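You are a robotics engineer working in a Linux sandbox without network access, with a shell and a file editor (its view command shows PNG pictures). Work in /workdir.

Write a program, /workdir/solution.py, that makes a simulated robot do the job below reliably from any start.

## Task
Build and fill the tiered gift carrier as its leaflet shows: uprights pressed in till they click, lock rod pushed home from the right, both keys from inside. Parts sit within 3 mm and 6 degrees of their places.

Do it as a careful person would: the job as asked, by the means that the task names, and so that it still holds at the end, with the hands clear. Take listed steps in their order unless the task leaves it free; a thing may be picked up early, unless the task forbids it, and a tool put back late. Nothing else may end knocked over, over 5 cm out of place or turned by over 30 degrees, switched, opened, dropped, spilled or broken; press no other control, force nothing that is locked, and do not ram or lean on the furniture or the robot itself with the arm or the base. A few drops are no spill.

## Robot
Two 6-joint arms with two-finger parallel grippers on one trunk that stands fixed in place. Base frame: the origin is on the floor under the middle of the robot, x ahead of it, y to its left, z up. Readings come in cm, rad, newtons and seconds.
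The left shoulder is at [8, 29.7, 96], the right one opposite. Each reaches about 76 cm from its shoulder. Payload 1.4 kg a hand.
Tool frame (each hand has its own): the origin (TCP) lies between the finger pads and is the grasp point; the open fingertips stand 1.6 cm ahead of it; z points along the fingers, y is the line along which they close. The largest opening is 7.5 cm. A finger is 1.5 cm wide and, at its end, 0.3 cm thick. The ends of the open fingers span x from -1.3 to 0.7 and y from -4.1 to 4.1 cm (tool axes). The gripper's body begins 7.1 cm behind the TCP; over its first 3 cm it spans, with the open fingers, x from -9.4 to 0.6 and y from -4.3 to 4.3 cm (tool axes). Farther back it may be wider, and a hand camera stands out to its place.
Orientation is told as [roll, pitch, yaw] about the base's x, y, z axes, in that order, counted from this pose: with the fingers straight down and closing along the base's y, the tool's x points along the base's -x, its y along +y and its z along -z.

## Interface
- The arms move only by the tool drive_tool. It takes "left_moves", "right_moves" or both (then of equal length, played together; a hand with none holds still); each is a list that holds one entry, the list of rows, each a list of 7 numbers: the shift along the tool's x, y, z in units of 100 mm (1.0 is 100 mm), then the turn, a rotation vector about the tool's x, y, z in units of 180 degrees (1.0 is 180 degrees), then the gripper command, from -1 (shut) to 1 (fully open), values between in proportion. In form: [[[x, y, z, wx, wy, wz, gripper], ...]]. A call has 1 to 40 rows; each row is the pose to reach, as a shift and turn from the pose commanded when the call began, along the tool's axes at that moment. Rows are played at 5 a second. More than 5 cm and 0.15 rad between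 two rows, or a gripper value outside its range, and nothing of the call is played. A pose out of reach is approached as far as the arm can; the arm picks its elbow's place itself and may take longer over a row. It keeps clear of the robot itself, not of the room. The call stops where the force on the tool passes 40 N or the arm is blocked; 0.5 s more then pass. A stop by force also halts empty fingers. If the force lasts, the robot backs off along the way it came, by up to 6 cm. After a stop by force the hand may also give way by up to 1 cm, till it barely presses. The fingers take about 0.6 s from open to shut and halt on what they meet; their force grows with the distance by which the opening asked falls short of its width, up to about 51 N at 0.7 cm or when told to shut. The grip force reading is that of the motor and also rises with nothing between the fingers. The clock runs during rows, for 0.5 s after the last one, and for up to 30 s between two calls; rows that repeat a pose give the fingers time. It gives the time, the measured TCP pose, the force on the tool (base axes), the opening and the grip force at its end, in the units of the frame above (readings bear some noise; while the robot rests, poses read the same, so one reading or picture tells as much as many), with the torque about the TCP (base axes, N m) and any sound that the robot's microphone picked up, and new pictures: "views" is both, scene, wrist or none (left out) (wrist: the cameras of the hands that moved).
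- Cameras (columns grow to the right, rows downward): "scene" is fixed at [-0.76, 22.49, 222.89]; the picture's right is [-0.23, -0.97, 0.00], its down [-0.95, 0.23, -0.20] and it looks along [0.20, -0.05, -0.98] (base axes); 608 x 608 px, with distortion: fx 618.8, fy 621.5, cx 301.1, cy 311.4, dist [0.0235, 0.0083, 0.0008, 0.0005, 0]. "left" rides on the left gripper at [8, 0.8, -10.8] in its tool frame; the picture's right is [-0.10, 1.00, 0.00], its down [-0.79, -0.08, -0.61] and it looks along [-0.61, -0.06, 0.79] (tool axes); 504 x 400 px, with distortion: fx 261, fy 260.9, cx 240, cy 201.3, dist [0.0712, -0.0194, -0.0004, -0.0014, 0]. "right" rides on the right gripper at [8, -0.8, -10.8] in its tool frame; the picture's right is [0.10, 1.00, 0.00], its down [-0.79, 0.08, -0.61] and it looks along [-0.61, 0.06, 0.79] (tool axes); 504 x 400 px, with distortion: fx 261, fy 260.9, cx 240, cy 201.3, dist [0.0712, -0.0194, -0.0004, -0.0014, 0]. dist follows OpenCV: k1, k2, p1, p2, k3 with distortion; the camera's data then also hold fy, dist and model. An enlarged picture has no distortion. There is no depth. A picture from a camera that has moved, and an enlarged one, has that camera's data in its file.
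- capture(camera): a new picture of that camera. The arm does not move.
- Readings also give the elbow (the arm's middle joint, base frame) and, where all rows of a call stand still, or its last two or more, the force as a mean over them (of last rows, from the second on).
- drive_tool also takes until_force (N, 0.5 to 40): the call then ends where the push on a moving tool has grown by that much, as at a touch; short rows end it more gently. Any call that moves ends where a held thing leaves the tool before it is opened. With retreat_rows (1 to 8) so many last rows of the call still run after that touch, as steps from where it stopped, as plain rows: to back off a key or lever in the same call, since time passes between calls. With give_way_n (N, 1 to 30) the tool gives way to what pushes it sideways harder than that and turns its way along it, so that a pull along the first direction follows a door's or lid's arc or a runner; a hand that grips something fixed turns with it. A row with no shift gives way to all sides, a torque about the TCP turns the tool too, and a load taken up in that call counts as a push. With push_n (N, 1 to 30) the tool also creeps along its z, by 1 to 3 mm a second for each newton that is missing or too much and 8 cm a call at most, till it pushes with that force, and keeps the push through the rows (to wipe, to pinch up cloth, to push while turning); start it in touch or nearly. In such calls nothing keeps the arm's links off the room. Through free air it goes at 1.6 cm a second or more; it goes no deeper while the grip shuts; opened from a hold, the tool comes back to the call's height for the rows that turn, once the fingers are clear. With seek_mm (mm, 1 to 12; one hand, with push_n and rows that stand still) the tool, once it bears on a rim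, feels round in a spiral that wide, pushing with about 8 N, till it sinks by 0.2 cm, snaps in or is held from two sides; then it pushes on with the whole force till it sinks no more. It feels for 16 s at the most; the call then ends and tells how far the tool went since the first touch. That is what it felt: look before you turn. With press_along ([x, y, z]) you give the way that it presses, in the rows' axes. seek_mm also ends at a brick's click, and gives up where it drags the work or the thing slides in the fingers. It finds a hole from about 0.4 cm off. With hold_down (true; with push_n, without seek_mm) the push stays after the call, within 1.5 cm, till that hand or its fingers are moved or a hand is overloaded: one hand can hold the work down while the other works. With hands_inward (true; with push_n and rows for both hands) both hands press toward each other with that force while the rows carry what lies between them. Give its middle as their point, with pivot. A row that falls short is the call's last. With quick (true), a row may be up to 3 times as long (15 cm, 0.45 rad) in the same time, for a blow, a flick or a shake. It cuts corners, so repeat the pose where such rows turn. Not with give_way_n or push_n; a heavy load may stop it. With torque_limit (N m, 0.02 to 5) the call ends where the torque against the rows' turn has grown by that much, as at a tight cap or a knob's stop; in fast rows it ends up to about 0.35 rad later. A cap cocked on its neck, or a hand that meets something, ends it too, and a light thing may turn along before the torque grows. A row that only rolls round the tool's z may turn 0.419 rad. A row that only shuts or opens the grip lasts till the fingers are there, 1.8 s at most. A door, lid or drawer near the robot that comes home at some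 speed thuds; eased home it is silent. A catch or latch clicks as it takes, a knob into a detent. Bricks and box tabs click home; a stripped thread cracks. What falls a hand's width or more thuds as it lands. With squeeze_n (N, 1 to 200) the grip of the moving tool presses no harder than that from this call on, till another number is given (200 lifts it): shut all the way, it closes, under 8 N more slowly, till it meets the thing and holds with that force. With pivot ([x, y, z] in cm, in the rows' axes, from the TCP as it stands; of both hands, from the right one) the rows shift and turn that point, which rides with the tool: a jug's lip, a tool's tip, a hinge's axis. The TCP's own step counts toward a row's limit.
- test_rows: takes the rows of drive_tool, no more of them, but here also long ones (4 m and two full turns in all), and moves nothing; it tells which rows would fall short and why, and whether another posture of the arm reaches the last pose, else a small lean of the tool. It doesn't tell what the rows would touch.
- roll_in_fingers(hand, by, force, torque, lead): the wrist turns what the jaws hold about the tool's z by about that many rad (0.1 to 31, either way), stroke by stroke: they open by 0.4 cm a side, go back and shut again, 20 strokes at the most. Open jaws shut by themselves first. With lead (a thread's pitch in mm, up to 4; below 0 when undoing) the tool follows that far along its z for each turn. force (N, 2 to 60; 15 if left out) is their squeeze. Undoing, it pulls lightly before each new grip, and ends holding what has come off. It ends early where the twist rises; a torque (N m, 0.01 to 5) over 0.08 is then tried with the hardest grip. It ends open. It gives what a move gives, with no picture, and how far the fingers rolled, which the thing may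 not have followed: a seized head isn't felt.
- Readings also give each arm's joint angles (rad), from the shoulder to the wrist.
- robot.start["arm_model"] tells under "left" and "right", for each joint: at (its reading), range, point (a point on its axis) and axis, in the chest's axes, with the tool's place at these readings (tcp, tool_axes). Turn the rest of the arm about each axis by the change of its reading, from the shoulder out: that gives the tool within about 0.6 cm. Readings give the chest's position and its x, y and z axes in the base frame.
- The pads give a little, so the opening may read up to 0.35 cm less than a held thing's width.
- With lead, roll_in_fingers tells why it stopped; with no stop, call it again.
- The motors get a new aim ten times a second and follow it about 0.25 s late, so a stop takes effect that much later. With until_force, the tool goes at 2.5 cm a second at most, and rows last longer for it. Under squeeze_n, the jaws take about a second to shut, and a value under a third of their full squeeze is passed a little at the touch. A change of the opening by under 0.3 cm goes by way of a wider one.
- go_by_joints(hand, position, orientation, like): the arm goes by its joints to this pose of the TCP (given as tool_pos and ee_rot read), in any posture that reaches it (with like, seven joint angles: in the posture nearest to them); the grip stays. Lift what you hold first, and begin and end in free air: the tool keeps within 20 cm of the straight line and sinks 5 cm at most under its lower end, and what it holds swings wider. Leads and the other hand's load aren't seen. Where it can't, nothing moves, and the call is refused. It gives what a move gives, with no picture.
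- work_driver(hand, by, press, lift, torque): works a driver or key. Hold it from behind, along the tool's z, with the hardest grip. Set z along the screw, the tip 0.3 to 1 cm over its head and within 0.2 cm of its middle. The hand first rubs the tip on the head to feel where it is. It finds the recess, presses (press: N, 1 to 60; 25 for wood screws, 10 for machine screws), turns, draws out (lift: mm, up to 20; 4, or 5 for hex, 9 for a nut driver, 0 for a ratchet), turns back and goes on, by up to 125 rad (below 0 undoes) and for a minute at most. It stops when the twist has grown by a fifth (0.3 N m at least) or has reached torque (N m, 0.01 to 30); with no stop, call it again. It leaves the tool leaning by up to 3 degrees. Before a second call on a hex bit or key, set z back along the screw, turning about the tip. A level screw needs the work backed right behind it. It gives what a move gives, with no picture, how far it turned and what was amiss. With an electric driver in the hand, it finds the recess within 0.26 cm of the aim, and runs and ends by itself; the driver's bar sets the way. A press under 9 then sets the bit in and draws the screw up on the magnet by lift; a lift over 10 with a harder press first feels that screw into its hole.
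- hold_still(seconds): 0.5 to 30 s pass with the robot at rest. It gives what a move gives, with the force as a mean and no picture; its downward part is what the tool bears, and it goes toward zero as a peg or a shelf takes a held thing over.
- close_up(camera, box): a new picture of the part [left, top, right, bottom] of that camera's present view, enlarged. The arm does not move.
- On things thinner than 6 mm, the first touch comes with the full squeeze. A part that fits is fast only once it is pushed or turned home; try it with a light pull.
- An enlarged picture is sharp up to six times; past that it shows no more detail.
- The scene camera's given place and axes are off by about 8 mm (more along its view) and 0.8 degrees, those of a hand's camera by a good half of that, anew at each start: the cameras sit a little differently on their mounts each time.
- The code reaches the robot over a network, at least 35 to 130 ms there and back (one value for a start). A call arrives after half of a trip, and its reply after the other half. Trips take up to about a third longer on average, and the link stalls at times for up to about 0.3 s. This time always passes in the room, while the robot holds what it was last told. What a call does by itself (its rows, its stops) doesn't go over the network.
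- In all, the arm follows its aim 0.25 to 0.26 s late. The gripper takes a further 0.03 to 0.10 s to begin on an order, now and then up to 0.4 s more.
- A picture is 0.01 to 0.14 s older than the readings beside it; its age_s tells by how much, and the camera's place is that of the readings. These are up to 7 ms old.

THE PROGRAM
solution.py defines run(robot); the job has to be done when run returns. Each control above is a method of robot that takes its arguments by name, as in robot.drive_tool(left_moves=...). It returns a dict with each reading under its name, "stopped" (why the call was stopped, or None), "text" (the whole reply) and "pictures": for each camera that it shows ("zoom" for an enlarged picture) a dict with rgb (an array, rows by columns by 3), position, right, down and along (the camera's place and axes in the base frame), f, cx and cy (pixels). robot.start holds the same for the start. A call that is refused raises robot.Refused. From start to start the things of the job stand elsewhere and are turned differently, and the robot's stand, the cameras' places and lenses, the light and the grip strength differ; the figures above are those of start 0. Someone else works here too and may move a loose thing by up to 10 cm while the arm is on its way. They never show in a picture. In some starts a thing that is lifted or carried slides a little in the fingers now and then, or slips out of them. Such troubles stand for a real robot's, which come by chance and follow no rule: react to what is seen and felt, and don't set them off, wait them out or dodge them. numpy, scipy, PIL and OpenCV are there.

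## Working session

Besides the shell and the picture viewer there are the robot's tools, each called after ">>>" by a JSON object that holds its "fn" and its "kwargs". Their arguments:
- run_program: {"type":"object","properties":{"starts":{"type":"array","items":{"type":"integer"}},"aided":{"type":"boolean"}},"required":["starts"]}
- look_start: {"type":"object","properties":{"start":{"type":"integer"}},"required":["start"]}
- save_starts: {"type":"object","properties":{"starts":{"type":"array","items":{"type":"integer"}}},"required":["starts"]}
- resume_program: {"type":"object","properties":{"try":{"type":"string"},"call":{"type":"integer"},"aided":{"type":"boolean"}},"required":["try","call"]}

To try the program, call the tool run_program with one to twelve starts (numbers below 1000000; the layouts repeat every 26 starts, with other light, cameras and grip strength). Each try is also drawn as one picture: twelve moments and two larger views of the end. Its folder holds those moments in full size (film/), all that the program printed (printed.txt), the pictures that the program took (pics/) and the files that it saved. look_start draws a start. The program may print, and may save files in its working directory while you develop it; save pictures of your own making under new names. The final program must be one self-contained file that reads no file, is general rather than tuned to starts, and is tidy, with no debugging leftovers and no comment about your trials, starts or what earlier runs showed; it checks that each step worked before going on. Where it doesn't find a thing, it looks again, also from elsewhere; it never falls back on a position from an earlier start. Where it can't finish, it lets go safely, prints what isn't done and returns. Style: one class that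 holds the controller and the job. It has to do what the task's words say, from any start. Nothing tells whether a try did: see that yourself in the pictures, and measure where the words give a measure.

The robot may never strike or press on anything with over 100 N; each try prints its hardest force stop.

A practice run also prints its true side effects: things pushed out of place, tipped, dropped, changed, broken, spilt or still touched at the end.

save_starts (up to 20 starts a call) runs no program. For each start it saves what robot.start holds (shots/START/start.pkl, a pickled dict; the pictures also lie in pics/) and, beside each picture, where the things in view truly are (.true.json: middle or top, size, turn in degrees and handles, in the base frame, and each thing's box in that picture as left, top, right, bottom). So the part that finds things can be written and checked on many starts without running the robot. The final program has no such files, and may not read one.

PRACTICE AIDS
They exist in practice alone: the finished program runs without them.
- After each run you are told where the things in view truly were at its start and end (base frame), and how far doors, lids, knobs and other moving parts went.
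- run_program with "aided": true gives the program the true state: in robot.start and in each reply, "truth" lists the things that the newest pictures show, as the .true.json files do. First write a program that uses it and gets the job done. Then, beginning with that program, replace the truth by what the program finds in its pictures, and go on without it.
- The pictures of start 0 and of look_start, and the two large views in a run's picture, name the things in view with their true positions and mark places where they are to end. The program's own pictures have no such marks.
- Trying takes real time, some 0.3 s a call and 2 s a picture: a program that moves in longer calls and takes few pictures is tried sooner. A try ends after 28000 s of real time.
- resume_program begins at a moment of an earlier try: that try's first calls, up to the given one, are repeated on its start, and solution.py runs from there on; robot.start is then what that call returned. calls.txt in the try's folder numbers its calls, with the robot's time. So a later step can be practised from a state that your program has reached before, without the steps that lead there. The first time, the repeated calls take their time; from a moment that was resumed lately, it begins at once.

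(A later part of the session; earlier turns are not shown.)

>>> {"fn": "run_program", "kwargs": {"starts": [47,43,45,48], "aided": true}}

```text
start 47: the program ran to its end; ended at 880 s after 500 calls; force stops 0; side effects: none; picture: runs/037_start47/film.png
truly, at the start (base frame, cm): carrier base middle [55.0, 8.5, 75.2], turned -87.0 degrees; round-welled tray middle [53.5, 31.0, 76.2], turned -87.0 degrees; slotted tray middle [54.8, -14.5, 76.2], turned 116.0 degrees; little tea tin middle [42.8, 32.4, 75.3], turned -12.0 degrees; little tea tin middle [41.5, 40.5, 75.3], turned 139.0 degrees; little tea tin middle [41.6, 50.3, 75.3], turned 14.0 degrees; little tea tin middle [70.5, 54.0, 75.3], turned 175.0 degrees; wrapped tea finger middle [49.1, -29.4, 75.1], turned -108.0 degrees; wrapped tea finger middle [44.5, -38.6, 75.1], turned -45.0 degrees; wrapped tea finger middle [60.2, -37.1, 75.1], turned 172.0 degrees; carrier lid middle [68.4, 31.4, 75.7], turned -93.0 degrees; lock rod middle [68.5, -13.3, 74.5], turned -88.0 degrees; carrier handle bar middle [68.1, 10.2, 74.6], turned -81.0 degrees; brass handle key middle [40.8, -19.8, 74.8], turned 87.0 degrees; brass handle key middle [40.2, -28.9, 74.8], turned -64.0 degrees; carrier upright middle [42.0, 16.7, 74.6], turned -91.0 degrees
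truly, at the end (base frame, cm): carrier base middle [54.9, 8.4, 75.2], turned -87.0 degrees; round-welled tray middle [54.9, 8.4, 78.1], turned -87.0 degrees; slotted tray middle [55.0, 8.4, 82.0], turned 93.0 degrees; little tea tin middle [57.4, 12.1, 78.1], turned -39.0 degrees; little tea tin middle [52.2, 11.9, 78.1], turned 100.0 degrees; little tea tin middle [57.7, 5.0, 78.1], turned -24.0 degrees; wrapped tea finger middle [54.8, 12.9, 81.8], turned -87.0 degrees; wrapped tea finger middle [44.5, -38.6, 75.1], turned -45.0 degrees; wrapped tea finger middle [68.9, -41.4, 75.1], turned 172.0 degrees; carrier lid middle [68.4, 31.4, 75.7], turned -93.0 degrees; lock rod middle [68.5, -13.3, 74.5], turned -88.0 degrees; carrier handle bar middle [51.2, 50.7, 74.6], turned -35.0 degrees; brass handle key middle [40.8, -19.8, 74.8], turned 87.0 degrees; brass handle key middle [40.2, -28.9, 74.8], turned -64.0 degrees; carrier upright middle [54.5, 17.1, 84.0], turned -87.0 degrees; carrier upright middle [55.3, -0.2, 84.0], turned 93.0 degrees
Stopped the right tea finger could not be fitted
done 9

start 43: the program ran to its end; ended at 963 s after 400 calls; force stops 0; side effects: none; picture: runs/037_start43/film.png
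truly, at the start (base frame, cm): carrier base middle [48.9, -2.8, 75.2], turned -91.0 degrees; round-welled tray middle [48.5, 20.6, 76.2], turned -96.0 degrees; slotted tray middle [51.0, -24.6, 76.2], turned -91.0 degrees; little tea tin middle [47.8, 34.7, 75.3], turned 20.0 degrees; little tea tin middle [66.5, 32.4, 75.3], turned -4.0 degrees; little tea tin middle [59.6, 37.3, 75.3], turned -94.0 degrees; little tea tin middle [39.1, 44.0, 75.3], turned 27.0 degrees; wrapped tea finger middle [38.6, -36.4, 75.1], turned 128.0 degrees; wrapped tea finger middle [48.8, -48.4, 75.1], turned -54.0 degrees; wrapped tea finger middle [61.8, -47.4, 75.1], turned -120.0 degrees; carrier lid middle [63.0, 20.5, 75.7], turned -90.0 degrees; lock rod middle [64.6, -29.7, 74.5], turned -99.0 degrees; carrier handle bar middle [64.7, -1.5, 74.6], turned -83.0 degrees; brass handle key middle [49.6, -41.0, 74.8], turned 23.0 degrees; brass handle key middle [46.7, -36.6, 74.8], turned -37.0 degrees; carrier upright middle [34.8, 6.7, 74.6], turned -92.0 degrees
truly, at the end (base frame, cm): carrier base middle [48.9, -2.8, 75.2], turned -91.0 degrees; round-welled tray middle [48.5, 20.6, 76.2], turned -96.0 degrees; slotted tray middle [51.0, -24.6, 76.2], turned -91.0 degrees; little tea tin middle [47.8, 34.7, 75.3], turned 20.0 degrees; little tea tin middle [66.5, 32.4, 75.3], turned -4.0 degrees; little tea tin middle [59.6, 37.3, 75.3], turned -94.0 degrees; little tea tin middle [40.4, 43.6, 75.3], turned 150.0 degrees; wrapped tea finger middle [45.3, -39.1, 75.1], turned 128.0 degrees; wrapped tea finger middle [48.9, -45.8, 75.1], turned -139.0 degrees; wrapped tea finger middle [61.8, -47.4, 75.1], turned -120.0 degrees; carrier lid middle [63.0, 20.5, 75.7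], turned -90.0 degrees; lock rod middle [64.6, -29.7, 74.5], turned -99.0 degrees; carrier handle bar middle [64.7, -1.5, 74.6], turned -83.0 degrees; brass handle key middle [39.6, -36.4, 74.8], turned -39.0 degrees; brass handle key middle [38.5, -46.8, 74.8], turned 11.0 degrees; carrier upright middle [34.8, 6.7, 74.6], turned -92.0 degrees

start 45: the program ran to its end; ended at 761 s after 331 calls; force stops 0; side effects: none; picture: runs/037_start45/film.png
truly, at the start (base frame, cm): carrier base middle [44.0, 9.2, 75.2], turned -83.0 degrees; round-welled tray middle [43.0, 30.5, 76.2], turned -90.0 degrees; slotted tray middle [44.4, -13.7, 76.2], turned 3.0 degrees; little tea tin middle [46.8, 44.5, 75.3], turned -167.0 degrees; little tea tin middle [36.5, 47.2, 75.3], turned -145.0 degrees; little tea tin middle [52.1, 51.7, 75.3], turned 49.0 degrees; little tea tin middle [61.3, 50.6, 75.3], turned 165.0 degrees; wrapped tea finger middle [42.4, -34.3, 75.1], turned 0.0 degrees; wrapped tea finger middle [56.6, -38.9, 75.1], turned -67.0 degrees; wrapped tea finger middle [52.6, -26.4, 75.1], turned 88.0 degrees; carrier lid middle [59.2, 33.0, 75.7], turned -95.0 degrees; lock rod middle [61.4, -17.5, 74.5], turned -93.0 degrees; carrier handle bar middle [59.4, 7.6, 74.6], turned -82.0 degrees; brass handle key middle [34.7, -25.4, 74.8], turned 42.0 degrees; brass handle key middle [42.7, -24.8, 74.8], turned 160.0 degrees; carrier upright middle [31.2, 19.2, 74.6], turned -83.0 degrees
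truly, at the end (base frame, cm): carrier base middle [44.0, 9.2, 75.2], turned -83.0 degrees; round-welled tray middle [43.0, 30.5, 76.2], turned -90.0 degrees; slotted tray middle [44.4, -13.7, 76.2], turned 3.0 degrees; little tea tin middle [32.2, 50.0, 75.3], turned -140.0 degrees; little tea tin middle [41.0, 47.8, 75.3], turned 29.0 degrees; little tea tin middle [52.1, 51.7, 75.3], turned 49.0 degrees; little tea tin middle [61.3, 50.6, 75.3], turned 165.0 degrees; wrapped tea finger middle [43.5, -36.7, 75.1], turned 83.0 degrees; wrapped tea finger middle [56.6, -38.9, 75.1], turned -67.0 degrees; wrapped tea finger middle [48.3, -28.6, 75.1], turned 131.0 degrees; carrier lid middle [59.2, 33.0, 75.7], turned -95.0 degrees; lock rod middle [61.4, -17.5, 74.5], turned -93.0 degrees; carrier handle bar middle [59.4, 7.6, 74.6], turned -82.0 degrees; brass handle key middle [33.0, -28.3, 74.8], turned -68.0 degrees; brass handle key middle [39.2, -22.2, 74.8], turned 117.0 degrees; carrier upright middle [31.2, 19.2, 74.6], turned -83.0 degrees

start 48: the program ran to its end; ended at 3565 s after 1109 calls; force stops 0; side effects: none; picture: runs/037_start48/film.png
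truly, at the start (base frame, cm): carrier base middle [43.1, 7.1, 75.2], turned -86.0 degrees; round-welled tray middle [43.1, 33.9, 76.2], turned -92.0 degrees; slotted tray middle [42.5, -14.9, 76.2], turned -94.0 degrees; little tea tin middle [38.4, 56.2, 75.3], turned 122.0 degrees; little tea tin middle [32.0, 43.6, 75.3], turned -85.0 degrees; little tea tin middle [55.6, 55.0, 75.3], turned -19.0 degrees; little tea tin middle [62.1, 47.3, 75.3], turned -81.0 degrees; wrapped tea finger middle [43.8, -43.8, 75.1], turned -96.0 degrees; wrapped tea finger middle [31.0, -35.1, 75.1], turned 17.0 degrees; wrapped tea finger middle [54.9, -19.5, 75.1], turned 5.0 degrees; carrier lid middle [58.6, 30.5, 75.7], turned -80.0 degrees; lock rod middle [60.6, -17.5, 74.5], turned -90.0 degrees; carrier handle bar middle [60.9, 7.8, 74.6], turned -96.0 degrees; brass handle key middle [31.7, -17.0, 74.8], turned 129.0 degrees; brass handle key middle [42.0, -32.1, 74.8], turned -60.0 degrees; carrier upright middle [30.3, 22.6, 74.6], turned -95.0 degrees
truly, at the end (base frame, cm): carrier base middle [43.1, 7.1, 75.2], turned -86.0 degrees; round-welled tray middle [43.1, 33.9, 76.2], turned -92.0 degrees; slotted tray middle [55.8, -25.1, 76.3], turned -58.0 degrees; little tea tin middle [38.4, 56.2, 75.3], turned 122.0 degrees; little tea tin middle [39.7, -10.9, 75.3], turned -121.0 degrees; little tea tin middle [55.6, 55.0, 75.3], turned -19.0 degrees; little tea tin middle [62.1, 47.3, 75.3], turned -81.0 degrees; wrapped tea finger middle [48.8, -11.0, 75.1], turned -112.0 degrees; wrapped tea finger middle [34.8, -23.2, 75.1], turned 116.0 degrees; wrapped tea finger middle [60.5, -18.4, 75.1], turned 31.0 degrees; carrier lid middle [58.6, 30.5, 75.7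], turned -80.0 degrees; lock rod middle [63.7, -16.7, 74.5], turned -83.0 degrees; carrier handle bar middle [60.9, 7.8, 74.6], turned -96.0 degrees; brass handle key middle [34.6, -40.8, 74.8], turned 134.0 degrees; brass handle key middle [42.2, -33.1, 74.8], turned -86.0 degrees; carrier upright middle [30.3, 22.6, 74.6], turned -95.0 degrees
```

```bash
cd /workdir; for s in 43 45; do echo == $s; grep -E "FOUND|SEEN|RIGHTING|END|NO TILT|^[a-z].*: " runs/037_start$s/log.txt | awk '{ $2=""; $3=""; print }' | cut -c1-120; done; echo == 47; grep -E "^[a-z].*: |plan \(" runs/037_start47/log.txt | cut -c1-110 | uniq -c | sed -n '1,3p;11,40p'
```

```text
== 43
53   NO TILT
62   FOUND key 0 0.97 [37.15 -46.33 74.91]
65   SEEN key True 0 0.94 [37.12 -46.37 74.91]
65   END key [('key', 0), ('key', 0)]
91   FOUND tin 2 0.89 [35.42 51.48 75.51]
94   SEEN tin True 2 0.80 [35.54 51.27 75.52]
94   RIGHTING 2 ('left', '7.3', 4.18, '[0.78 -0.05 -0.63]', [1]) 1s
119   RIGHTING 1 ('left', '3.9', 4.18, '[-0.04 -0.55 -0.84]', [0]) 1s
146   FOUND tin 0 1.00 [48.32 43.75 75.43]
149   SEEN tin True 0 0.88 [48.32 43.79 75.44]
149   END tin [('tin', 0), ('tin', 0), ('tin', 0), ('tin', 0)]
175   FOUND tin 0 0.95 [48.24 43.72 75.41]
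178   SEEN tin True 0 0.93 [48.28 43.77 75.41]
178   FOUND finger 0 0.89 [37.21 -36.20 75.25]
184   SEEN finger True 3 0.61 [37.17 -36.32 75.20]
184   RIGHTING 3 ('right', '6.1', 2.97, '[0.48 -0.13 -0.87]', [1]) 1s
205   RIGHTING 1 ('right', '2.2', 2.97, '[-0.27 -0.57 -0.78]', [0]) 1s
227   FOUND finger 0 1.00 [38.58 -36.94 75.23]
230   SEEN finger False 0 1.00 [38.58 -36.93 75.22]
238   FOUND finger 3 0.74 [38.35 -37.24 75.19]
242   SEEN finger True 3 0.81 [38.35 -37.23 75.19]
242   RIGHTING 3 ('right', '5.2', 2.97, '[0.51 0.59 -0.63]', [1]) 1s
263   RIGHTING 1 ('right', '1.8', 2.97, '[0.29 0.65 -0.71]', [0]) 1s
288   FOUND finger 0 1.00 [44.33 -39.56 75.24]
291   SEEN finger True 0 0.77 [44.43 -39.51 75.22]
291   END finger [('finger', 0), ('finger', 0), ('finger', 0)]
315   FOUND key 0 0.95 [38.56 -36.73 74.94]
319   SEEN key True 0 0.87 [38.52 -36.68 74.94]
319   END key [('key', 0), ('key', 0)]
334   NO TILT
343   FOUND tin 0 0.98 [40.04 43.45 75.38]
346   SEEN tin True 0 0.92 [40.07 43.42 75.38]
346   END tin [('tin', 0), ('tin', 0), ('tin', 0), ('tin', 0)]
360   NO TILT
370   FOUND finger 0 0.98 [47.87 -46.33 75.22]
374   SEEN finger True 0 0.85 [47.92 -46.35 75.22]
374   END finger [('finger', 0), ('finger', 0), ('finger', 0)]
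385   NO TILT
394   FOUND key 0 0.96 [37.38 -47.18 74.92]
397   SEEN key True 0 0.87 [37.47 -47.19 74.91]
397   END key [('key', 0), ('key', 0)]
== 45
44   NO TILT
53   FOUND key 2 0.94 [36.51 -30.74 74.51]
56   SEEN key True 2 0.90 [36.59 -30.77 74.50]
56   RIGHTING 2 ('right', '11.6', 1.6, '[-0.03 0.50 -0.87]', [3]) 1s
79   RIGHTING 3 ('right', '4.1', 1.4, '[0.47 -0.53 -0.71]', [0]) 2s
103   FOUND key 0 1.00 [35.22 -32.02 74.55]
106   SEEN key True 0 0.86 [35.33 -32.01 74.54]
106   END key [('key', 0), ('key', 0)]
131   FOUND tin 2 0.81 [31.69 54.39 75.13]
134   SEEN tin True 2 0.81 [31.57 54.51 75.13]
134   RIGHTING 2 ('left', '6.4', 4.18, '[0.02 0.78 -0.63]', [1]) 1s
160   RIGHTING 1 ('left', '2.6', 4.18, '[-0.59 0.21 -0.78]', [0]) 0s
189   FOUND tin 0 1.00 [40.70 48.15 75.11]
192   SEEN tin True 0 0.92 [40.77 48.17 75.11]
192   END tin [('tin', 0), ('tin', 0), ('tin', 0), ('tin', 0)]
219   FOUND finger 0 0.81 [43.60 -36.72 74.95]
222   SEEN finger True 0 0.62 [43.63 -36.77 74.94]
222   END finger [('finger', 0), ('finger', 0), ('finger', 0)]
244   FOUND key 0 0.97 [39.26 -22.14 74.64]
247   SEEN key True 0 0.96 [39.34 -22.15 74.65]
247   END key [('key', 0), ('key', 0)]
263   NO TILT
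272   FOUND tin 0 0.88 [31.93 50.32 75.09]
275   SEEN tin True 0 0.90 [31.93 50.26 75.09]
275   END tin [('tin', 0), ('tin', 0), ('tin', 0), ('tin', 0)]
292   NO TILT
301   FOUND finger 0 0.95 [48.48 -28.51 74.94]
305   SEEN finger True 0 0.70 [48.49 -28.54 74.94]
305   END finger [('finger', 0), ('finger', 0), ('finger', 0)]
316   NO TILT
325   FOUND key 0 0.97 [33.02 -28.23 74.64]
328   SEEN key True 0 0.84 [33.06 -28.34 74.63]
328   END key [('key', 0), ('key', 0)]
== 47
      1   30  113.1  112 plan ('left', 'cost 4.39', 'staged', 'w', 1.33, 'z', '[0.58 0.09 -0.81]')
      1   61  168.7  158     plan ('left', 'cost 1.00', '', 'w', 3.6, 'z', '[-0.00 0.50 -0.87]')
      1   93  211.8  204     plan ('right', 'cost 0.90', '', 'w', 3.6, 'z', '[0.00 0.59 -0.81]')
      1  407  681.2  687     plan ('right', 'cost 8.05', 'staged', 'w', 2.97, 'z', '[0.09 -0.22 -0.97]')
      1 right tea finger: it has been moved
      7 right tea finger: it is not found
```

```bash
cd /workdir && grep -E "FOUND|SEEN|RIGHTING|END|NO TILT|^[a-z].*: " runs/037_start48/log.txt | awk '{ if ($1+0>0) {$2=""; $3=""}; print }' | cut -c1-120 | head -32; echo; sed -n '/plan (.right., .cost 8.05/,$p' runs/037_start47/log.txt | grep -v " mv " | cut -c1-170 | head -42
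```

```text
41   NO TILT
51   FOUND key 0 0.96 [48.61 -32.04 74.81]
54   SEEN key True 0 0.95 [48.61 -32.07 74.82]
54   FOUND key 0 0.96 [39.85 -33.97 74.82]
56   SEEN key True 0 0.96 [39.78 -34.03 74.86]
562   END key [('key', 0), ('key', 0)]
574   NO TILT
642   FOUND tin 0 0.99 [40.22 -13.75 75.41]
648   SEEN tin True 0 0.95 [40.17 -13.71 75.40]
845   FOUND finger 2 0.63 [58.53 -19.69 75.63]
849   SEEN finger False 2 0.63 [58.54 -19.68 75.62]
857   FOUND finger 2 0.62 [58.54 -19.69 75.62]
861   SEEN finger False 2 0.62 [58.55 -19.69 75.62]
869   FOUND finger 2 0.61 [58.55 -19.68 75.62]
873   SEEN finger False 2 0.61 [58.55 -19.68 75.61]
881   FOUND finger 2 0.61 [58.55 -19.68 75.62]
885   SEEN finger False 2 0.61 [58.56 -19.67 75.61]
893   FOUND finger 2 0.63 [58.56 -19.67 75.61]
897   SEEN finger False 2 0.63 [58.56 -19.67 75.61]
897   END tin [('tin', 0), ('tin', 0), ('tin', 0), ('tin', 0)]
921   FOUND finger 0 0.76 [58.57 -20.20 75.23]
925   SEEN finger True 0 0.86 [58.56 -20.17 75.23]
925   FOUND finger 0 0.99 [32.63 -23.86 75.23]
928   SEEN finger True 0 0.88 [32.66 -23.90 75.22]
928   END finger [('finger', 0), ('finger', 0), ('finger', 0)]
953   FOUND key 2 0.85 [52.84 -4.94 74.83]
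957   SEEN key True 2 0.92 [52.83 -4.98 74.83]
957   RIGHTING 2 ('right', '14.8', 1.6, '[0.49 0.11 -0.87]', [2]) 2s
979   RIGHTING 2 ('right', '11.5', 1.6, '[-0.08 0.49 -0.87]', [3]) 1s
1000   RIGHTING 3 ('right', '3.9', 1.4, '[0.28 -0.65 -0.71]', [0]) 1s
1024   FOUND key 0 1.00 [28.73 -40.12 74.93]
1027   SEEN key True 0 0.91 [28.75 -40.03 74.93]

 407  681.2  687     plan ('right', 'cost 8.05', 'staged', 'w', 2.97, 'z', '[0.09 -0.22 -0.97]')
 407  681.2  687     >take finger
 407  681.2  687       >reach_for finger
 407  681.2  687         >park left
 407  681.2  687         >travel right [58.94 -35.86 82.01] 
 411  692.7  694         see right f266 0.5s finger:0.87/96(8.0) finger:0.91/66(1.0)
 412  692.7  696         see right f417 0.1s finger:0.10/134(0.0)
 412  692.7  696         see right f417 0.3s finger:0.10/134(0.0)
 412  692.7  696         see right f417 0.1s finger:0.10/134(0.0)
 412  692.7  696         SETBACK it has been moved
 412  692.7  696       SETBACK it has been moved
 412  692.7  696     SETBACK it has been moved
right tea finger: it has been moved
 412  692.7  696   >recover
 412  692.7  696     >overview
 412  692.7  696       >park left
 412  692.7  696       >park right
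 412  692.7  696         >travel right [6.00 -55.01 100.00]
 416  703.9  703       see scene f1018 0.2s base:0.92/250(0.0) upright:0.89/79(0.0) upright:0.88/64(0.0) round:0.96/103(0.0) slotted:0.98/456(0.0) finger:0.99/52(0.8) lid
 417  703.9  704       see scene f1018 0.2s base:0.91/250(0.0) upright:0.89/79(0.0) upright:0.85/64(0.0) round:0.96/103(0.0) slotted:0.98/456(0.0) finger:0.99/52(0.1) lid
 420  703.9  707       see scene f1295 0.1s base:0.98/58(0.0) upright:0.90/79(0.0) round:0.92/27(0.0) slotted:0.97/105(0.0) finger:0.98/98(0.0) rod:1.00/88(0.0) key:0.98/
 420  703.9  707       see scene f1098 0.2s base:0.92/271(0.0) upright:0.94/85(0.0) upright:0.87/70(0.0) round:0.94/112(0.0) slotted:0.98/492(0.0) finger:0.99/56(0.0) fin
 420  703.9  707       see scene f1008 0.2s base:0.92/223(0.0) upright:0.91/78(0.0) upright:0.69/3(0.0) round:0.95/93(0.0) slotted:0.98/330(0.0) finger:0.99/52(0.1) lid:0
 420  703.9  710       see scene f1295 0.1s finger:0.95/88(0.5)
 420  703.9  710     >search_table
 420  703.9  710   >attempt right tea finger
 420  703.9  710     >inspect finger
 420  703.9  710       >park left
 420  703.9  710       >travel right [63.85 -37.96 81.87] 
 425  719.4  719       see right f450 0.0s 
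 425  719.4  720     >choose right tea finger 
 425  719.4  720       SETBACK it is not found
 425  719.4  720     SETBACK it is not found
right tea finger: it is not found
 425  719.4  720   >recover
 425  719.4  720     >overview
 425  719.4  720       >park left
 425  719.4  720       >park right
 425  719.4  720         >travel right [6.00 -55.01 100.00]
 429  730.1  728       see scene f1018 0.2s base:0.91/252(0.0) upright:0.90/79(0.0) upright:0.85/64(0.0) round:0.95/103(0.0) slotted:0.98/456(0.0) finger:0.99/52(0.0) lid
 430  730.1  729       see scene f1018 0.2s base:0.92/252(0.0) upright:0.90/79(0.0) upright:0.88/64(0.0) round:0.95/103(0.0) slotted:0.98/456(0.0) finger:0.99/52(0.0) lid
 433  730.1  733       see scene f1295 0.1s base:0.97/58(0.0) upright:0.90/79(0.0) round:0.92/27(0.0) slotted:0.97/105(0.0) finger:0.98/98(0.0) rod:1.00/88(0.0) key:0.98/
```

```bash
cd /workdir && wc -l src/* && cat mk.sh && ls dev runs | head -80
```

```text
    92 src/a_math.py
   121 src/b_shapes.py
   236 src/c_parts.py
   213 src/d_fit.py
    95 src/e_arm.py
   120 src/e_find.py
   196 src/f_class.py
   185 src/g_motion.py
   185 src/h_vision.py
   200 src/i_plan.py
   530 src/j_job.py
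  2173 total
#!/bin/bash
# mk.sh -> development build; mk.sh final -> the plain program
cd /workdir; cat src/[a-z]_*.py > solution.py
[ "$1" = final ] || printf "\n\nexec(compile(open('/workdir/dev/addon.py').read(), 'addon', 'exec'))\n" >> solution.py
python3 -m pyflakes solution.py 2>/dev/null; python3 -c "compile(open('solution.py').read(),'s','exec')"; wc -l solution.py
dev:
addon.py
base0.py
conf.py
conf_drop.py
conf_full.py
errs.py
full.py
index.txt
judge.py
kin0.py
lib.py
mis.py
mont.py
moves.py
rect.py
replay.py
slides.py
sub.py
synth.py
tr.py
txt.py

runs:
002_start1
003_start6
004_start4
005_start4
006_start4
007_start0
007_start1
007_start10
007_start11
007_start12
007_start2
007_start3
007_start5
007_start6
007_start7
007_start8
007_start9
008_start4
009_start4
010_start1
011_start1
012_start1
013_start1
014_start1
015_start1
016_start1
017_start1
018_start1
019_start1
020_start1
021_start1
023_start3
024_start3
025_start0
025_start11
025_start6
025_start8
026_start0
027_start10
027_start12
027_start2
027_start27
027_start29
027_start34
027_start4
027_start5
027_start7
027_start9
028_start2
028_start27
028_start29
028_start33
028_start36
028_start38
028_start5
028_start9
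```

```bash
cd /workdir && cat src/j_job.py
```

```text
    # ------------------------------------------------------------ keeping track of the parts

    def lost(self):
        return [part for part in self.parts if not part.known]

    def around(self, part, margin=3.0):
        return apply(self.pose_of(part), corners(part.shape.hull.min(0) - margin, part.shape.hull.max(0) + margin))

    def review(self, views):
        """Forget the loose parts that the views don't show where they were, and search them for all that is lost."""
        for view in views:
            self.study(view)
            for part in self.known():
                if part.parent is self.table and part is not self.base and part.amount > 15 and part.match < 0.75:
                    part.known, part.credit = part.match > 0.35, min(part.credit, 0.72)
        self.find(views)

    def overview(self):
        for hand in self.hands:
            if not hand.load:
                self.park(hand)
        if self.base.known:
            for _ in range(2):
                self.look(self.scene, self.around(self.base, 12), self.base, (4, 4, 0), (0, 0, 12))
        self.review([self.picture(self.scene, ring((45, y, self.height()), Z, 30)) for y in (-42, 0, 42)])

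    def scan(self, x, y):
        """Look down on the table from high above this spot."""
        hand = self.hands[int(y < 0)]
        spot = flat(x, y, self.height() + 22, math.atan2(y - 30 * hand.side, x) / 2)
        tools = np.array([spot @ pose(rotation=turn(-Y * tilt * DEG) @ DOWN) for tilt in range(0, 41, 10)])
        with suppress(Setback):
            self.park(self.other(hand))
            self.travel(hand, tools[np.minimum(joint_room(hand.arm, tools), 0.1).argmax()], 7.5)
            self.review([self.picture(hand.camera)])

    def inspect(self, part):
        """Take a close look at a loose part. One that may have tumbled is found anew, whichever way up it lies."""
        hand = self.hands[int(self.middle(part)[1] < 0)]
        try:
            self.park(self.other(hand))
            self.travel(hand, self.vantage(hand, part, freedom(pose(self.middle(part)), 0.1, 1)), 7.5)
            view = self.picture(hand.camera, self.around(part, 7 - 3 * part.tumbled))
        except Setback:
            view = self.picture(self.scene, self.around(part, 12))
        part.known = not part.tumbled
        self.review([view])
        part.tumbled = False

    def search_table(self):
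        """Look for the lost parts from ever farther off the places where they were seen last."""
        spots = [(x, y) for x in (30, 46) for y in (-52, -36, -20, -6, 6, 20, 36, 52)]
        while spots and self.lost():
            last = self.pose_of(self.lost()[0])[:2, 3]
            spots.sort(key=lambda spot: np.linalg.norm(last - spot))
            self.scan(*spots.pop(0))

    def survey(self):
        for hand in self.hands:
            self.sight_jaws(hand)
        self.overview()
        self.fence()
        for y in (-30, -5, 30, 5):
            self.scan(38, y)
        self.fence()
        for part in sorted(self.parts, key=lambda part: -self.middle(part)[1]):
            if part.known and part.credit < SURE:
                self.inspect(part)
        self.search_table()
        if not self.base.known:
            raise Setback('the base is not found')
        self.base.credit, self.surveyed = 1.0, True
        self.fence()

    # ------------------------------------------------------------ taking and letting go

    def reach_for(self, plan):
        """Bring the open jaws around a part, looking on the way; tell how the part will sit in them."""
        part, hand = plan.part, plan.hand
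        planned = self.pose_of(part)
        hold = inverse(planned) @ plan.pick
        self.park(self.other(hand))
        self.travel(hand, plan.pick @ pose(-5 * Z), min(7.5, plan.grip.width + 1.0))
        self.loosen(part, pose(self.middle(part)), (0.2, 0.2, 0), (0, 0, 2))
        self.review([self.picture(hand.camera)])
        for back in (2.0, 0.0):
            if part.known:
                self.look(hand.camera, self.around(part), part, (0.5, 0.5, 0), (0, 0, 7))
                part.known = part.match > 0.5
            if not part.known or apart(planned @ hold, self.pose_of(part) @ hold)[0] > 1.5:
                raise Setback('it has been moved')
            if gap_between(self.gripper(self.pose_of(part) @ hold, hand.opening), self.obstacles(hand, part)) < 0:
                raise Setback('something lies in the way')
            unloaded = hand.force[2]
            self.glide(hand, self.pose_of(part) @ hold @ pose(-back * Z), 1.0)
        self.close_in(hand, self.pose_of(part) @ hold, 0.12, TIP * Z)
        for _ in range(6):
            if hand.force[2] > unloaded + 5:
                self.aim_at(hand, shifted(hand.aim, 0.12 * Z))
        miss = apply(inverse(self.pose_of(hand)) @ self.pose_of(part) @ hold, TIP * Z) - TIP * Z
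        return pose(miss * (1, 0, 1)) @ inverse(plan.grip.tool)

    def take(self, plan):
        """Grip a part and, if it lies on the table, lift it."""
        part, hand, width = plan.part, plan.hand, plan.grip.width
        seat, lying = self.reach_for(plan), part.parent is self.table
        try:
            self.set_jaws(hand, 0.0, squeeze_n=part.kind.squeeze)
            if not max(0.15, width - 0.6) < hand.opening < width + 0.4:
                raise Setback('the jaws have not closed on it as they should')
        except Setback:
            self.unsettle(part, (0.5, 0.5, 0), (0, 0, 8))
            self.set_jaws(hand, min(7.5, max(width, hand.opening) + 1.0))
            raise
        tool = self.pose_of(hand)
        self.attach(part, hand, tool @ seat, (0.12, 0.06, 0.12), (1.5, 3, 1.5), tool)
        self.forget(hand.haze, 1.0)
        hand.load, hand.width = part, width
        if lying:
            self.glide(hand, shifted(tool, 3 * Z), 1.0)
            self.check_load(hand)

    def holds(self, hand):
        """Whether the load is still there. Slack jaws are given the time to shut."""
        if hand.load and hand.squeeze < 3:
            self.note(self.call('hold_still', seconds=1.5))
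        return hand.load is not None and hand.opening > max(0.15, hand.width - 0.6)

    def check_grip(self, hand):
        if not self.holds(hand):
            raise Setback('it has slipped from the jaws')

    def check_load(self, hand):
        """Make sure of the load, and of how it sits in the jaws."""
        self.check_grip(hand)
        self.look(hand.camera, self.around(hand.load), hand.load)
        if hand.load.match < 0.4:
            raise Setback('it has shifted in the jaws')

    def withdraw(self, hand, distance=4.0):
        """Take the hand off the work along the freest of a few straight ways."""
        tool, obstacles = self.pose_of(hand), self.obstacles(hand)

        def worth(way):
            tools = np.array([shifted(tool, way * distance * share) for share in (0.12, 0.25, 0.5, 0.75, 1)])
            gaps = [gap_between(self.gripper(other, hand.opening), obstacles) for other in tools]
            return min(gaps) + 0.05 * sum(gaps) - (joint_room(hand.arm, tools).min() < 0.02)

        self.glide(hand, shifted(tool, distance * max((-tool[:3, 2], Z, unit(Z - tool[:3, 2])), key=worth)), 1.0)

    def let_go(self, hand, parent, frame):
        part, hand.load = hand.load, None
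        self.attach(part, parent, frame, 0.15, 1.5)
        self.set_jaws(hand, hand.width + 0.7)
        self.withdraw(hand)

    def drop_off(self, hand):
        """The last resort: lower the load where it is, till it rests on something, and let go."""
        part = hand.load
        depth = apply(self.pose_of(part), part.shape.hull)[:, 2].min() - self.height()
        with suppress(Setback):
            self.advance(hand, shifted(self.pose_of(hand), -depth * Z), -Z, searches=0)
        self.let_go(hand, self.table, self.pose_of(part))
        self.unsettle(part, 0.5, 6)

    def set_down(self, hand, frame):
        """Lay the load on the table."""
        part = hand.load
        self.travel(hand, self.tool_for(hand, shifted(frame, 2.5 * Z)))
        self.look(hand.camera, None, part)
        self.advance(hand, self.tool_for(hand, shifted(frame, -0.1 * Z)), -Z, searches=0)
        self.let_go(hand, self.table, frame)
        self.lay(part, frame, 0.3, 3, hand.camera)
        self.look(hand.camera, self.around(part), part, (0.7, 0.7, 0), (0, 0, 10))

    def put_away(self, hand):
        """Lay the load on any free spot that this grip allows."""
        part, frame = hand.load, self.pose_of(hand.load)
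        leg = self.stage_leg(part, [Record(tool=inverse(frame) @ self.pose_of(hand), width=hand.width)], part.kind.rests)
        leg.cost += [0.02 * apart(spot, frame)[0] + 4 * (rest_of(part.kind, spot) is not part.kind.rest) for spot in leg.frames]
        self.set_down(hand, self.best_of(leg, only=hand)[2])

    def recover(self):
        """After a setback: free the hands and find out where everything is."""
        for hand in self.hands:
            with suppress(Setback):
                if apart(hand.aim, hand.reading)[0] > 1.1:
                    self.aim_at(hand, blend(hand.aim, hand.reading, 0.7))
            with suppress(Setback):
                if hand.load and not self.holds(hand):
                    self.attach(hand.load, self.table, self.pose_of(hand.load), 1, 5)
                    hand.load.known, hand.load = False, None
                    self.set_jaws(hand, hand.width + 0.7)
            with suppress(Setback):
                if self.path_gaps(hand, [self.posture(hand)], self.obstacles(hand))[0] < 1.5:
                    self.withdraw(hand)
        self.overview()
        for hand in self.hands:
            if hand.load:
                self.put_away(hand)
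                self.overview()
        self.search_table()

    # ------------------------------------------------------------ fitting a part

    def tool_for(self, hand, frame):
        """The pose of the tool at which its load has this one."""
        return frame @ inverse(self.pose_of(hand.load)) @ self.pose_of(hand)

    def wiggle(self, hand, way, radius):
        """Lead the command out across the way and back in again, in two turns of a spiral."""
        aside, shares = np.linalg.svd(way[None])[2][1:], np.linspace(0, 1, 21)[1:, None]
        angles = 2 * math.pi * (2 * shares + self.random.random())
        offsets = radius * np.sin(math.pi * shares ** 0.7) * np.c_[np.cos(angles), np.sin(angles)] @ aside
        self.play(hand, [shifted(hand.aim, offset) for offset in offsets])

    def advance(self, hand, tool, way, point=(0, 0, 0), slack=0.15, enough=0.3, searches=5):
        """Go on to a pose in moves that keep a point on its line; tell whether less than `enough` of the way is left.

        The command leads by a centimetre at the most. Where the hand is held back, it slides about under that light push.
        """
        def way_left():
            return (apply(tool, point) - apply(self.pose_of(hand), point)) @ way

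        start = left = least = way_left()
        lead, stalls, searched = 0.0, 0, 0
        while left > slack and stalls < 14 and apart(hand.aim, hand.reading)[0] < 2.0:
            stride = min(left, 2.5, 0.35 + start - left) if lead < 0.4 else min(left, 0.35, 1.0 - lead)
            if lead > 0.8 and stalls >= 2 * searched + 2:
                if searched == (min(searches, 1) if left < enough else searches):
                    break
                self.wiggle(hand, way, 0.45 + 0.14 * searched)
                stride, searched = 0.0, searched + 1
            else:
                self.glide(hand, shifted(tool, -way * (left - stride)), 0.8)
            gain, left = left - way_left(), way_left()
            lead = max(0.0, lead + stride - gain) * (0.6 if gain > 0.25 else 1)
            stalls, searched, least = (0, 0, left) if left < least - 0.25 else (stalls + 1, searched, least)
        if lead > 0.5:
            self.aim_at(hand, shifted(hand.aim, -way * (lead - 0.3)))
        return left < enough

    def nose(self, hand, place, way):
        """The corners of the load that go first, in the tool's frame."""
        hull = hand.load.shape.hull
        depths = hull @ (place[:3, :3].T @ way)
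        return apply(inverse(self.pose_of(hand)) @ self.pose_of(hand.load), hull[depths > depths.max() - 0.6])

    def watch(self, hand, nose):
        """Look at the load and the carrier where they meet, from above and from the hand."""
        self.check_grip(hand)
        spot = apply(self.pose_of(hand), nose)
        focus = corners(spot.min(0) - 5, spot.max(0) + 5)
        self.look(self.scene, focus, self.base, (0.7, 0.7, 0), (0, 0, 3))
        above = self.agreement(self.family(self.base))
        self.look(hand.camera, focus, None if hand.guides else hand.load)
        support, shown = above + self.agreement(self.family(self.base))
        if support < 0.45 * shown - 8:
            raise Setback('the carrier has moved')
        for hole, axis in product(hand.guides, (1, 2)):
            rod, base = self.pose_of(hand.load), self.pose_of(self.base)
            point = apply(rod, X * apply(inverse(rod) @ base, hole)[0])
            self.pin(hand, point, base[:3, axis], (point - apply(base, hole)) @ base[:3, axis])

    def line_up(self, hand, step, place, way, tolerance):
        """Bring the load to a pose in the base's frame, correcting and looking in turn."""
        heading = self.site(step)[:3, :3] @ way
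        for _ in range(4):
            nose, tool = self.nose(hand, place, way), self.tool_for(hand, self.site(step) @ place)
            if joint_room(hand.arm, tool) < 0:
                raise Setback('the arm does not reach')
            free = hand.aim @ inverse(hand.reading)
            there = self.close_in(hand, tool, tolerance, nose.mean(0), heading)
            if not there:
                self.aim_at(hand, shifted(free @ hand.reading, -0.9 * heading), 0.8)
                self.shaken(hand)
            self.watch(hand, nose)
            change = apply(self.tool_for(hand, self.site(step) @ place), nose) - apply(tool, nose)
            if there and np.linalg.norm(change, axis=1).max() < 1.5 * tolerance:
                return

    def snap_in(self, hand, point, clicks, most=30):
        """Press down at a point that rides with the tool, ever harder, till there is another click; then ease off."""
        start, free = hand.reading, hand.aim
        for _ in range(most // 3):
            if self.clicks == clicks:
                upright = pose(apply(hand.reading, point)) @ pose(rotation=start[:3, :3]) @ pose(-point)
                lead = joint_angles(hand.arm, hand.aim) + bends(hand.arm, hand.angles, apply(hand.reading, point), -3 * Z)
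                lead += 0.5 * (joint_angles(hand.arm, upright) - joint_angles(hand.arm, hand.reading))
                self.aim_at(hand, chain(hand.arm, lead)[0], 0.6)
        self.aim_at(hand, hand.reading @ inverse(start) @ shifted(free, 0.4 * Z), 1.0)

    def shaken(self, hand):
        """After a touch, the base may have moved on the table, the parts in their places and the load in the jaws."""
        self.loosen(self.base, self.pose_of(self.base), (0.15, 0.15, 0), (0, 0, 0.7))
        for step in self.steps:
            if step.done and step.kind in TIERS:
                self.loosen(step.part, self.pose_of(step.part), (0.03, 0.03, 0), (0, 0, 0.2))
        if hand.load:
            self.loosen(hand.load, self.pose_of(hand), (0.1, 0.02, 0.1), (0.3, 2, 0.3))

    def lag(self, hand, step, goal, nose):
        """How far the load's leading corners are from where the goal has them, in the base's axes."""
        site = self.site(step)
        return (apply(self.tool_for(hand, site @ goal), nose) - apply(self.pose_of(hand), nose)) @ site[:3, :3]

    def pass_gate(self, hand, step, gate, goal, way, lined_up):
        """Line the load up at a gate and take it on to the next."""
        kind, clicks = hand.load.kind, self.clicks
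        for number in range(4):
            if number or not lined_up:
                self.line_up(hand, step, gate, way, 0.15)
            site, start, nose = self.site(step), hand.aim, self.nose(hand, goal, way)
            tool, pressed = self.tool_for(hand, site @ goal), step.kind == 'upright'
            if step.kind == 'key':
                self.feel(hand, self.pose_of(hand), -Z, 0.6, 0.8)
                self.aim_at(hand, shifted(hand.aim, 0.3 * Z))
                tool[2, 3] = self.pose_of(hand)[2, 3]
            through = self.advance(hand, tool, site[:3, :3] @ way, nose.mean(0), 0.45 if pressed else 0.15, kind.engaged)
            if through and pressed:
                self.snap_in(hand, nose.mean(0), clicks)
            self.shaken(hand)
            if through and step.kind in TIERS:
                point = apply(self.pose_of(hand), nose.mean(0))
                self.pin(hand, point, site[:3, 0], -self.lag(hand, step, goal, nose).mean(0)[0])
            if self.clicks > clicks and pressed:
                return
            if through and not pressed:
                self.watch(hand, nose)
                if (self.lag(hand, step, goal, nose) @ way).max() < kind.engaged + 0.15:
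                    return
            self.aim_at(hand, start, 0.8)
        raise Setback('it does not go in')

    def insert(self, plan, step):
        """Take the load in through the gates of its path, from outside or from where it already is, and let go."""
        hand, part, path = plan.hand, plan.part, plan.path
        way = np.round(unit(path[-1][:3, 3] - path[-2][:3, 3]))
        if plan.astray:
            gates = [gate for gate in path[1:-2] if self.lag(hand, step, gate, np.zeros(3)) @ way > 0] + path[-2:]
        else:
            self.travel(hand, self.tool_for(hand, self.site(step) @ path[0]))
            self.shaken(hand)
            self.check_load(hand)
            self.line_up(hand, step, path[0], way, 0.4)
            gates = path[1:]
        try:
            for gate, goal in zip(gates, gates[1:]):
                hand.guides = [hole for hole in step.holes if apply(gate, part.shape.hull)[:, 0].min() < hole[0] - 1]
                aside = np.cross(self.lag(hand, step, gate, self.nose(hand, gate, way)), way)
                self.pass_gate(hand, step, gate, goal, way, gate is not gates[0] and np.abs(aside).max() < 0.15)
        except Setback:
            self.back_out(hand, step, path[0], -way)
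            raise
        finally:
            hand.guides = []
        step.seat = min((step.place @ twin for twin in part.kind.twins), key=lambda place: apart(place, path[-1])[1])
        step.part = part
        self.let_go(hand, self.base, self.site(step) @ (path[-1] if step.kind == 'key' else step.seat))

    def back_out(self, hand, step, gate, way):
        """Take the load straight back out as far as a gate; what won't come out is let go where it is."""
        if self.holds(hand):
            heading, distance = self.site(step)[:3, :3] @ way, self.lag(hand, step, gate, np.zeros(3)) @ way
            with suppress(Setback):
                if self.advance(hand, shifted(self.pose_of(hand), distance * heading), heading, slack=0.5, enough=1.2):
                    return
            self.let_go(hand, self.base, self.pose_of(hand.load))

    def freedoms(self, step):
        """The ways in which a part may miss its place: a frame, and shifts along and turns about its axes."""
        shape = step.part.shape
        frame = self.site(step) @ step.place @ pose(shape.middle)
        if step.part.kind.pushes:
            return frame, (0.3, 0.03, 0.01), (0, 0, 3 * (step.kind == 'key'))
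        return frame, 0.3, np.array([20, 20, 20 * (step.kind != 'tin')]) / shape.radius

    def examine(self, hand, step):
        """Find out afresh how a part sits in its place; tell whether the pictures show it."""
        part, scores = step.part, np.zeros(2)
        for camera in (hand.camera, self.scene):
            view = self.picture(camera, self.around(part))
            self.study(view, self.base, (0.5, 0.5, 0), (0, 0, 2))
            if camera is hand.camera:
                self.loosen(part, *self.freedoms(step))
            self.see(view, [part])
            scores += self.agreement([part])
        return scores[0] >= 0.5 * scores[1]

    def misfit(self, step):
        """How far a part's middle is from its place, by how much its corners differ in height, and how it is turned."""
        shape, error = step.part.shape, inverse(self.site(step)) @ self.pose_of(step.part)
        offsets = apply(error, shape.hull) - apply(step.seat, shape.hull)
        return (apply(error, shape.middle) - apply(step.seat, shape.middle), np.ptp(offsets[:, 2]),
                turn_of(error @ inverse(step.seat))[2])

    def nudge(self, hand, start, end, way, press, aside):
        """Push with the fingertips from one pose to another and on to a stop, bear to one side, and come back."""
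        self.close_in(hand, shifted(start, -0.6 * way), 0.15, TIP * Z, way)
        free = hand.aim
        self.feel(hand, start, way, press, 0.5 * (end[:3, 3] - start[:3, 3]) @ way)
        self.feel(hand, end, way, press, 1.2)
        if np.linalg.norm(aside) > 0.2:
            self.aim_at(hand, shifted(hand.aim, aside), 0.3)
        self.aim_at(hand, free, 0.8)

    def push_home(self, step):
        """Push a part to its stop with the tips of the shut jaws; a key is squared up against its upright as well."""
        part, site = step.part, self.site(step)
        way = site[:3, :3] @ unit(-step.path[-1] * (1, 1, 0))
        frames = [site @ step.place @ twin for twin in part.kind.twins]
        leg = self.make_leg(part, part.kind.pushes, frames, [0.3 * way, -2 * way, 2 * Z - 2 * way], 0.0, 0.0, 0.0)
        parked = [[0.5 * (apart(self.pose_of(hand), site)[0] > 40)] for hand in self.hands]
        hand, tool, frame = self.best_of(leg, self.grip_costs(part, part.kind.pushes) + parked)
        part.failed.append((hand, inverse(frame) @ tool))
        tool, back = inverse(site) @ tool, part.shape.middle + inverse(site @ step.seat)[:3, :3] @ -way * part.shape.radius
        self.park(self.other(hand))
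        self.travel(hand, shifted(site @ tool, 2 * Z - 2 * way), 0.0)
        for press in (0.9, 1.2, 1.2, 1.4, 1.4):
            self.examine(hand, step)
            (offset, _, yaw), site = self.misfit(step), self.site(step)
            if press > 1 and abs(offset[0]) < 0.15 and abs(yaw) < 3 * DEG:
                break
            start = shifted(site @ tool, apply(self.pose_of(part), back) - apply(site @ step.seat, back))
            self.nudge(hand, start, site @ tool, way, press, np.clip(9 * yaw, -0.9, 0.9) * np.cross(Z, way))
            self.attach(part, self.base, site @ step.seat, 0.04, 0.3)
            self.shaken(hand)
        self.withdraw(hand)

    def confirm(self, step):
        """See from a good viewpoint that a part sits in its place, unless it has clicked in."""
        part = step.part
        hand = min(self.hands, key=lambda hand: apart(self.pose_of(hand), self.pose_of(part))[0])
        if step.kind != 'upright':
            with suppress(Setback):
                self.travel(hand, self.vantage(hand, part, freedom(*self.freedoms(step))), 6.0)
            shown = self.examine(hand, step) or step.kind == 'rod'
            offset, tilt, yaw = self.misfit(step)
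            if part.kind.pushes and shown:
                if abs(offset[0]) > 0.28 or abs(yaw) > 5.5 * DEG:
                    raise Setback('it is not home')
            elif not shown or np.linalg.norm(offset[:2]) > 0.6 or max(offset[2], tilt) > 0.45:
                step.part, part.known = None, shown
                raise Setback('it does not sit in its place')
        shift, swing = part.kind.play
        self.attach(part, self.base, self.site(step) @ step.seat, (shift, shift, 0.03), (0.2, 0.2, swing))
        if step.kind == 'upright':
            for camera in (hand.camera, self.scene):
                self.look(camera, self.around(part), self.base)
        step.done = True

    # ------------------------------------------------------------ the job

    def carry_out(self, plan, step=None):
        part = plan.part
        upset = rest_of(part.kind, self.pose_of(part)) is not part.kind.rest
        try:
            self.take(plan)
            self.insert(plan, step) if plan.path else self.set_down(plan.hand, plan.goal)
        except Setback:
            part.failed.append((plan.hand, plan.grip.tool))
            raise
        part.tumbled = upset and rest_of(part.kind, plan.goal) is part.kind.rest

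    def bring_forward(self):
        """Parts behind the carrier that would get out of reach are first laid where a hand can take them later."""
        for part in self.known():
            for _ in range(3 * (self.middle(part)[0] > self.middle(self.base)[0] + 8)):
                try:
                    if part.known and (plan := self.foresight(part)):
                        self.carry_out(plan)
                    break
                except Setback as trouble:
                    print(f'bringing the {part.name} forward: {trouble}')
                    with suppress(Setback):
                        self.recover()

    def attempt(self, step):
        for number in range(8):
            if step.part is None:
                for part in self.known():
                    if part.tumbled:
                        self.inspect(part)
                self.carry_out(self.choose(step, number == 0), step)
        if step.part is None:
            raise Setback('no grip serves')
        if step.part.kind.pushes:
            self.push_home(step)
        self.confirm(step)

    def do(self, step):
        for number in range(8):
            try:
                if number or self.lost():
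                    self.recover()
                return self.attempt(step)
            except Setback as trouble:
                print(f'{step.name}: {trouble}')
        raise Setback(f'the {step.name} could not be fitted')

    def finish(self):
        """Leave the hands empty and clear of the work."""
        for way_out in (self.put_away, self.put_away, self.drop_off):
            for hand in self.hands:
                with suppress(Setback):
                    if hand.load:
                        way_out(hand)
        for hand in self.hands * 3:
            try:
                self.park(hand)
            except Setback:
                with suppress(Setback):
                    self.withdraw(hand)

    def build(self):
        try:
            self.survey()
            self.bring_forward()
            for step in self.steps:
                self.do(step)
        except Setback as trouble:
            print(f'Stopped: {trouble}')
        self.finish()
        missing = [step.name for step in self.steps if not step.done]
        print('Not done: ' + ', '.join(missing) if missing else 'The carrier is built.')


def run(robot):
    CarrierBuilder(robot).build()
```

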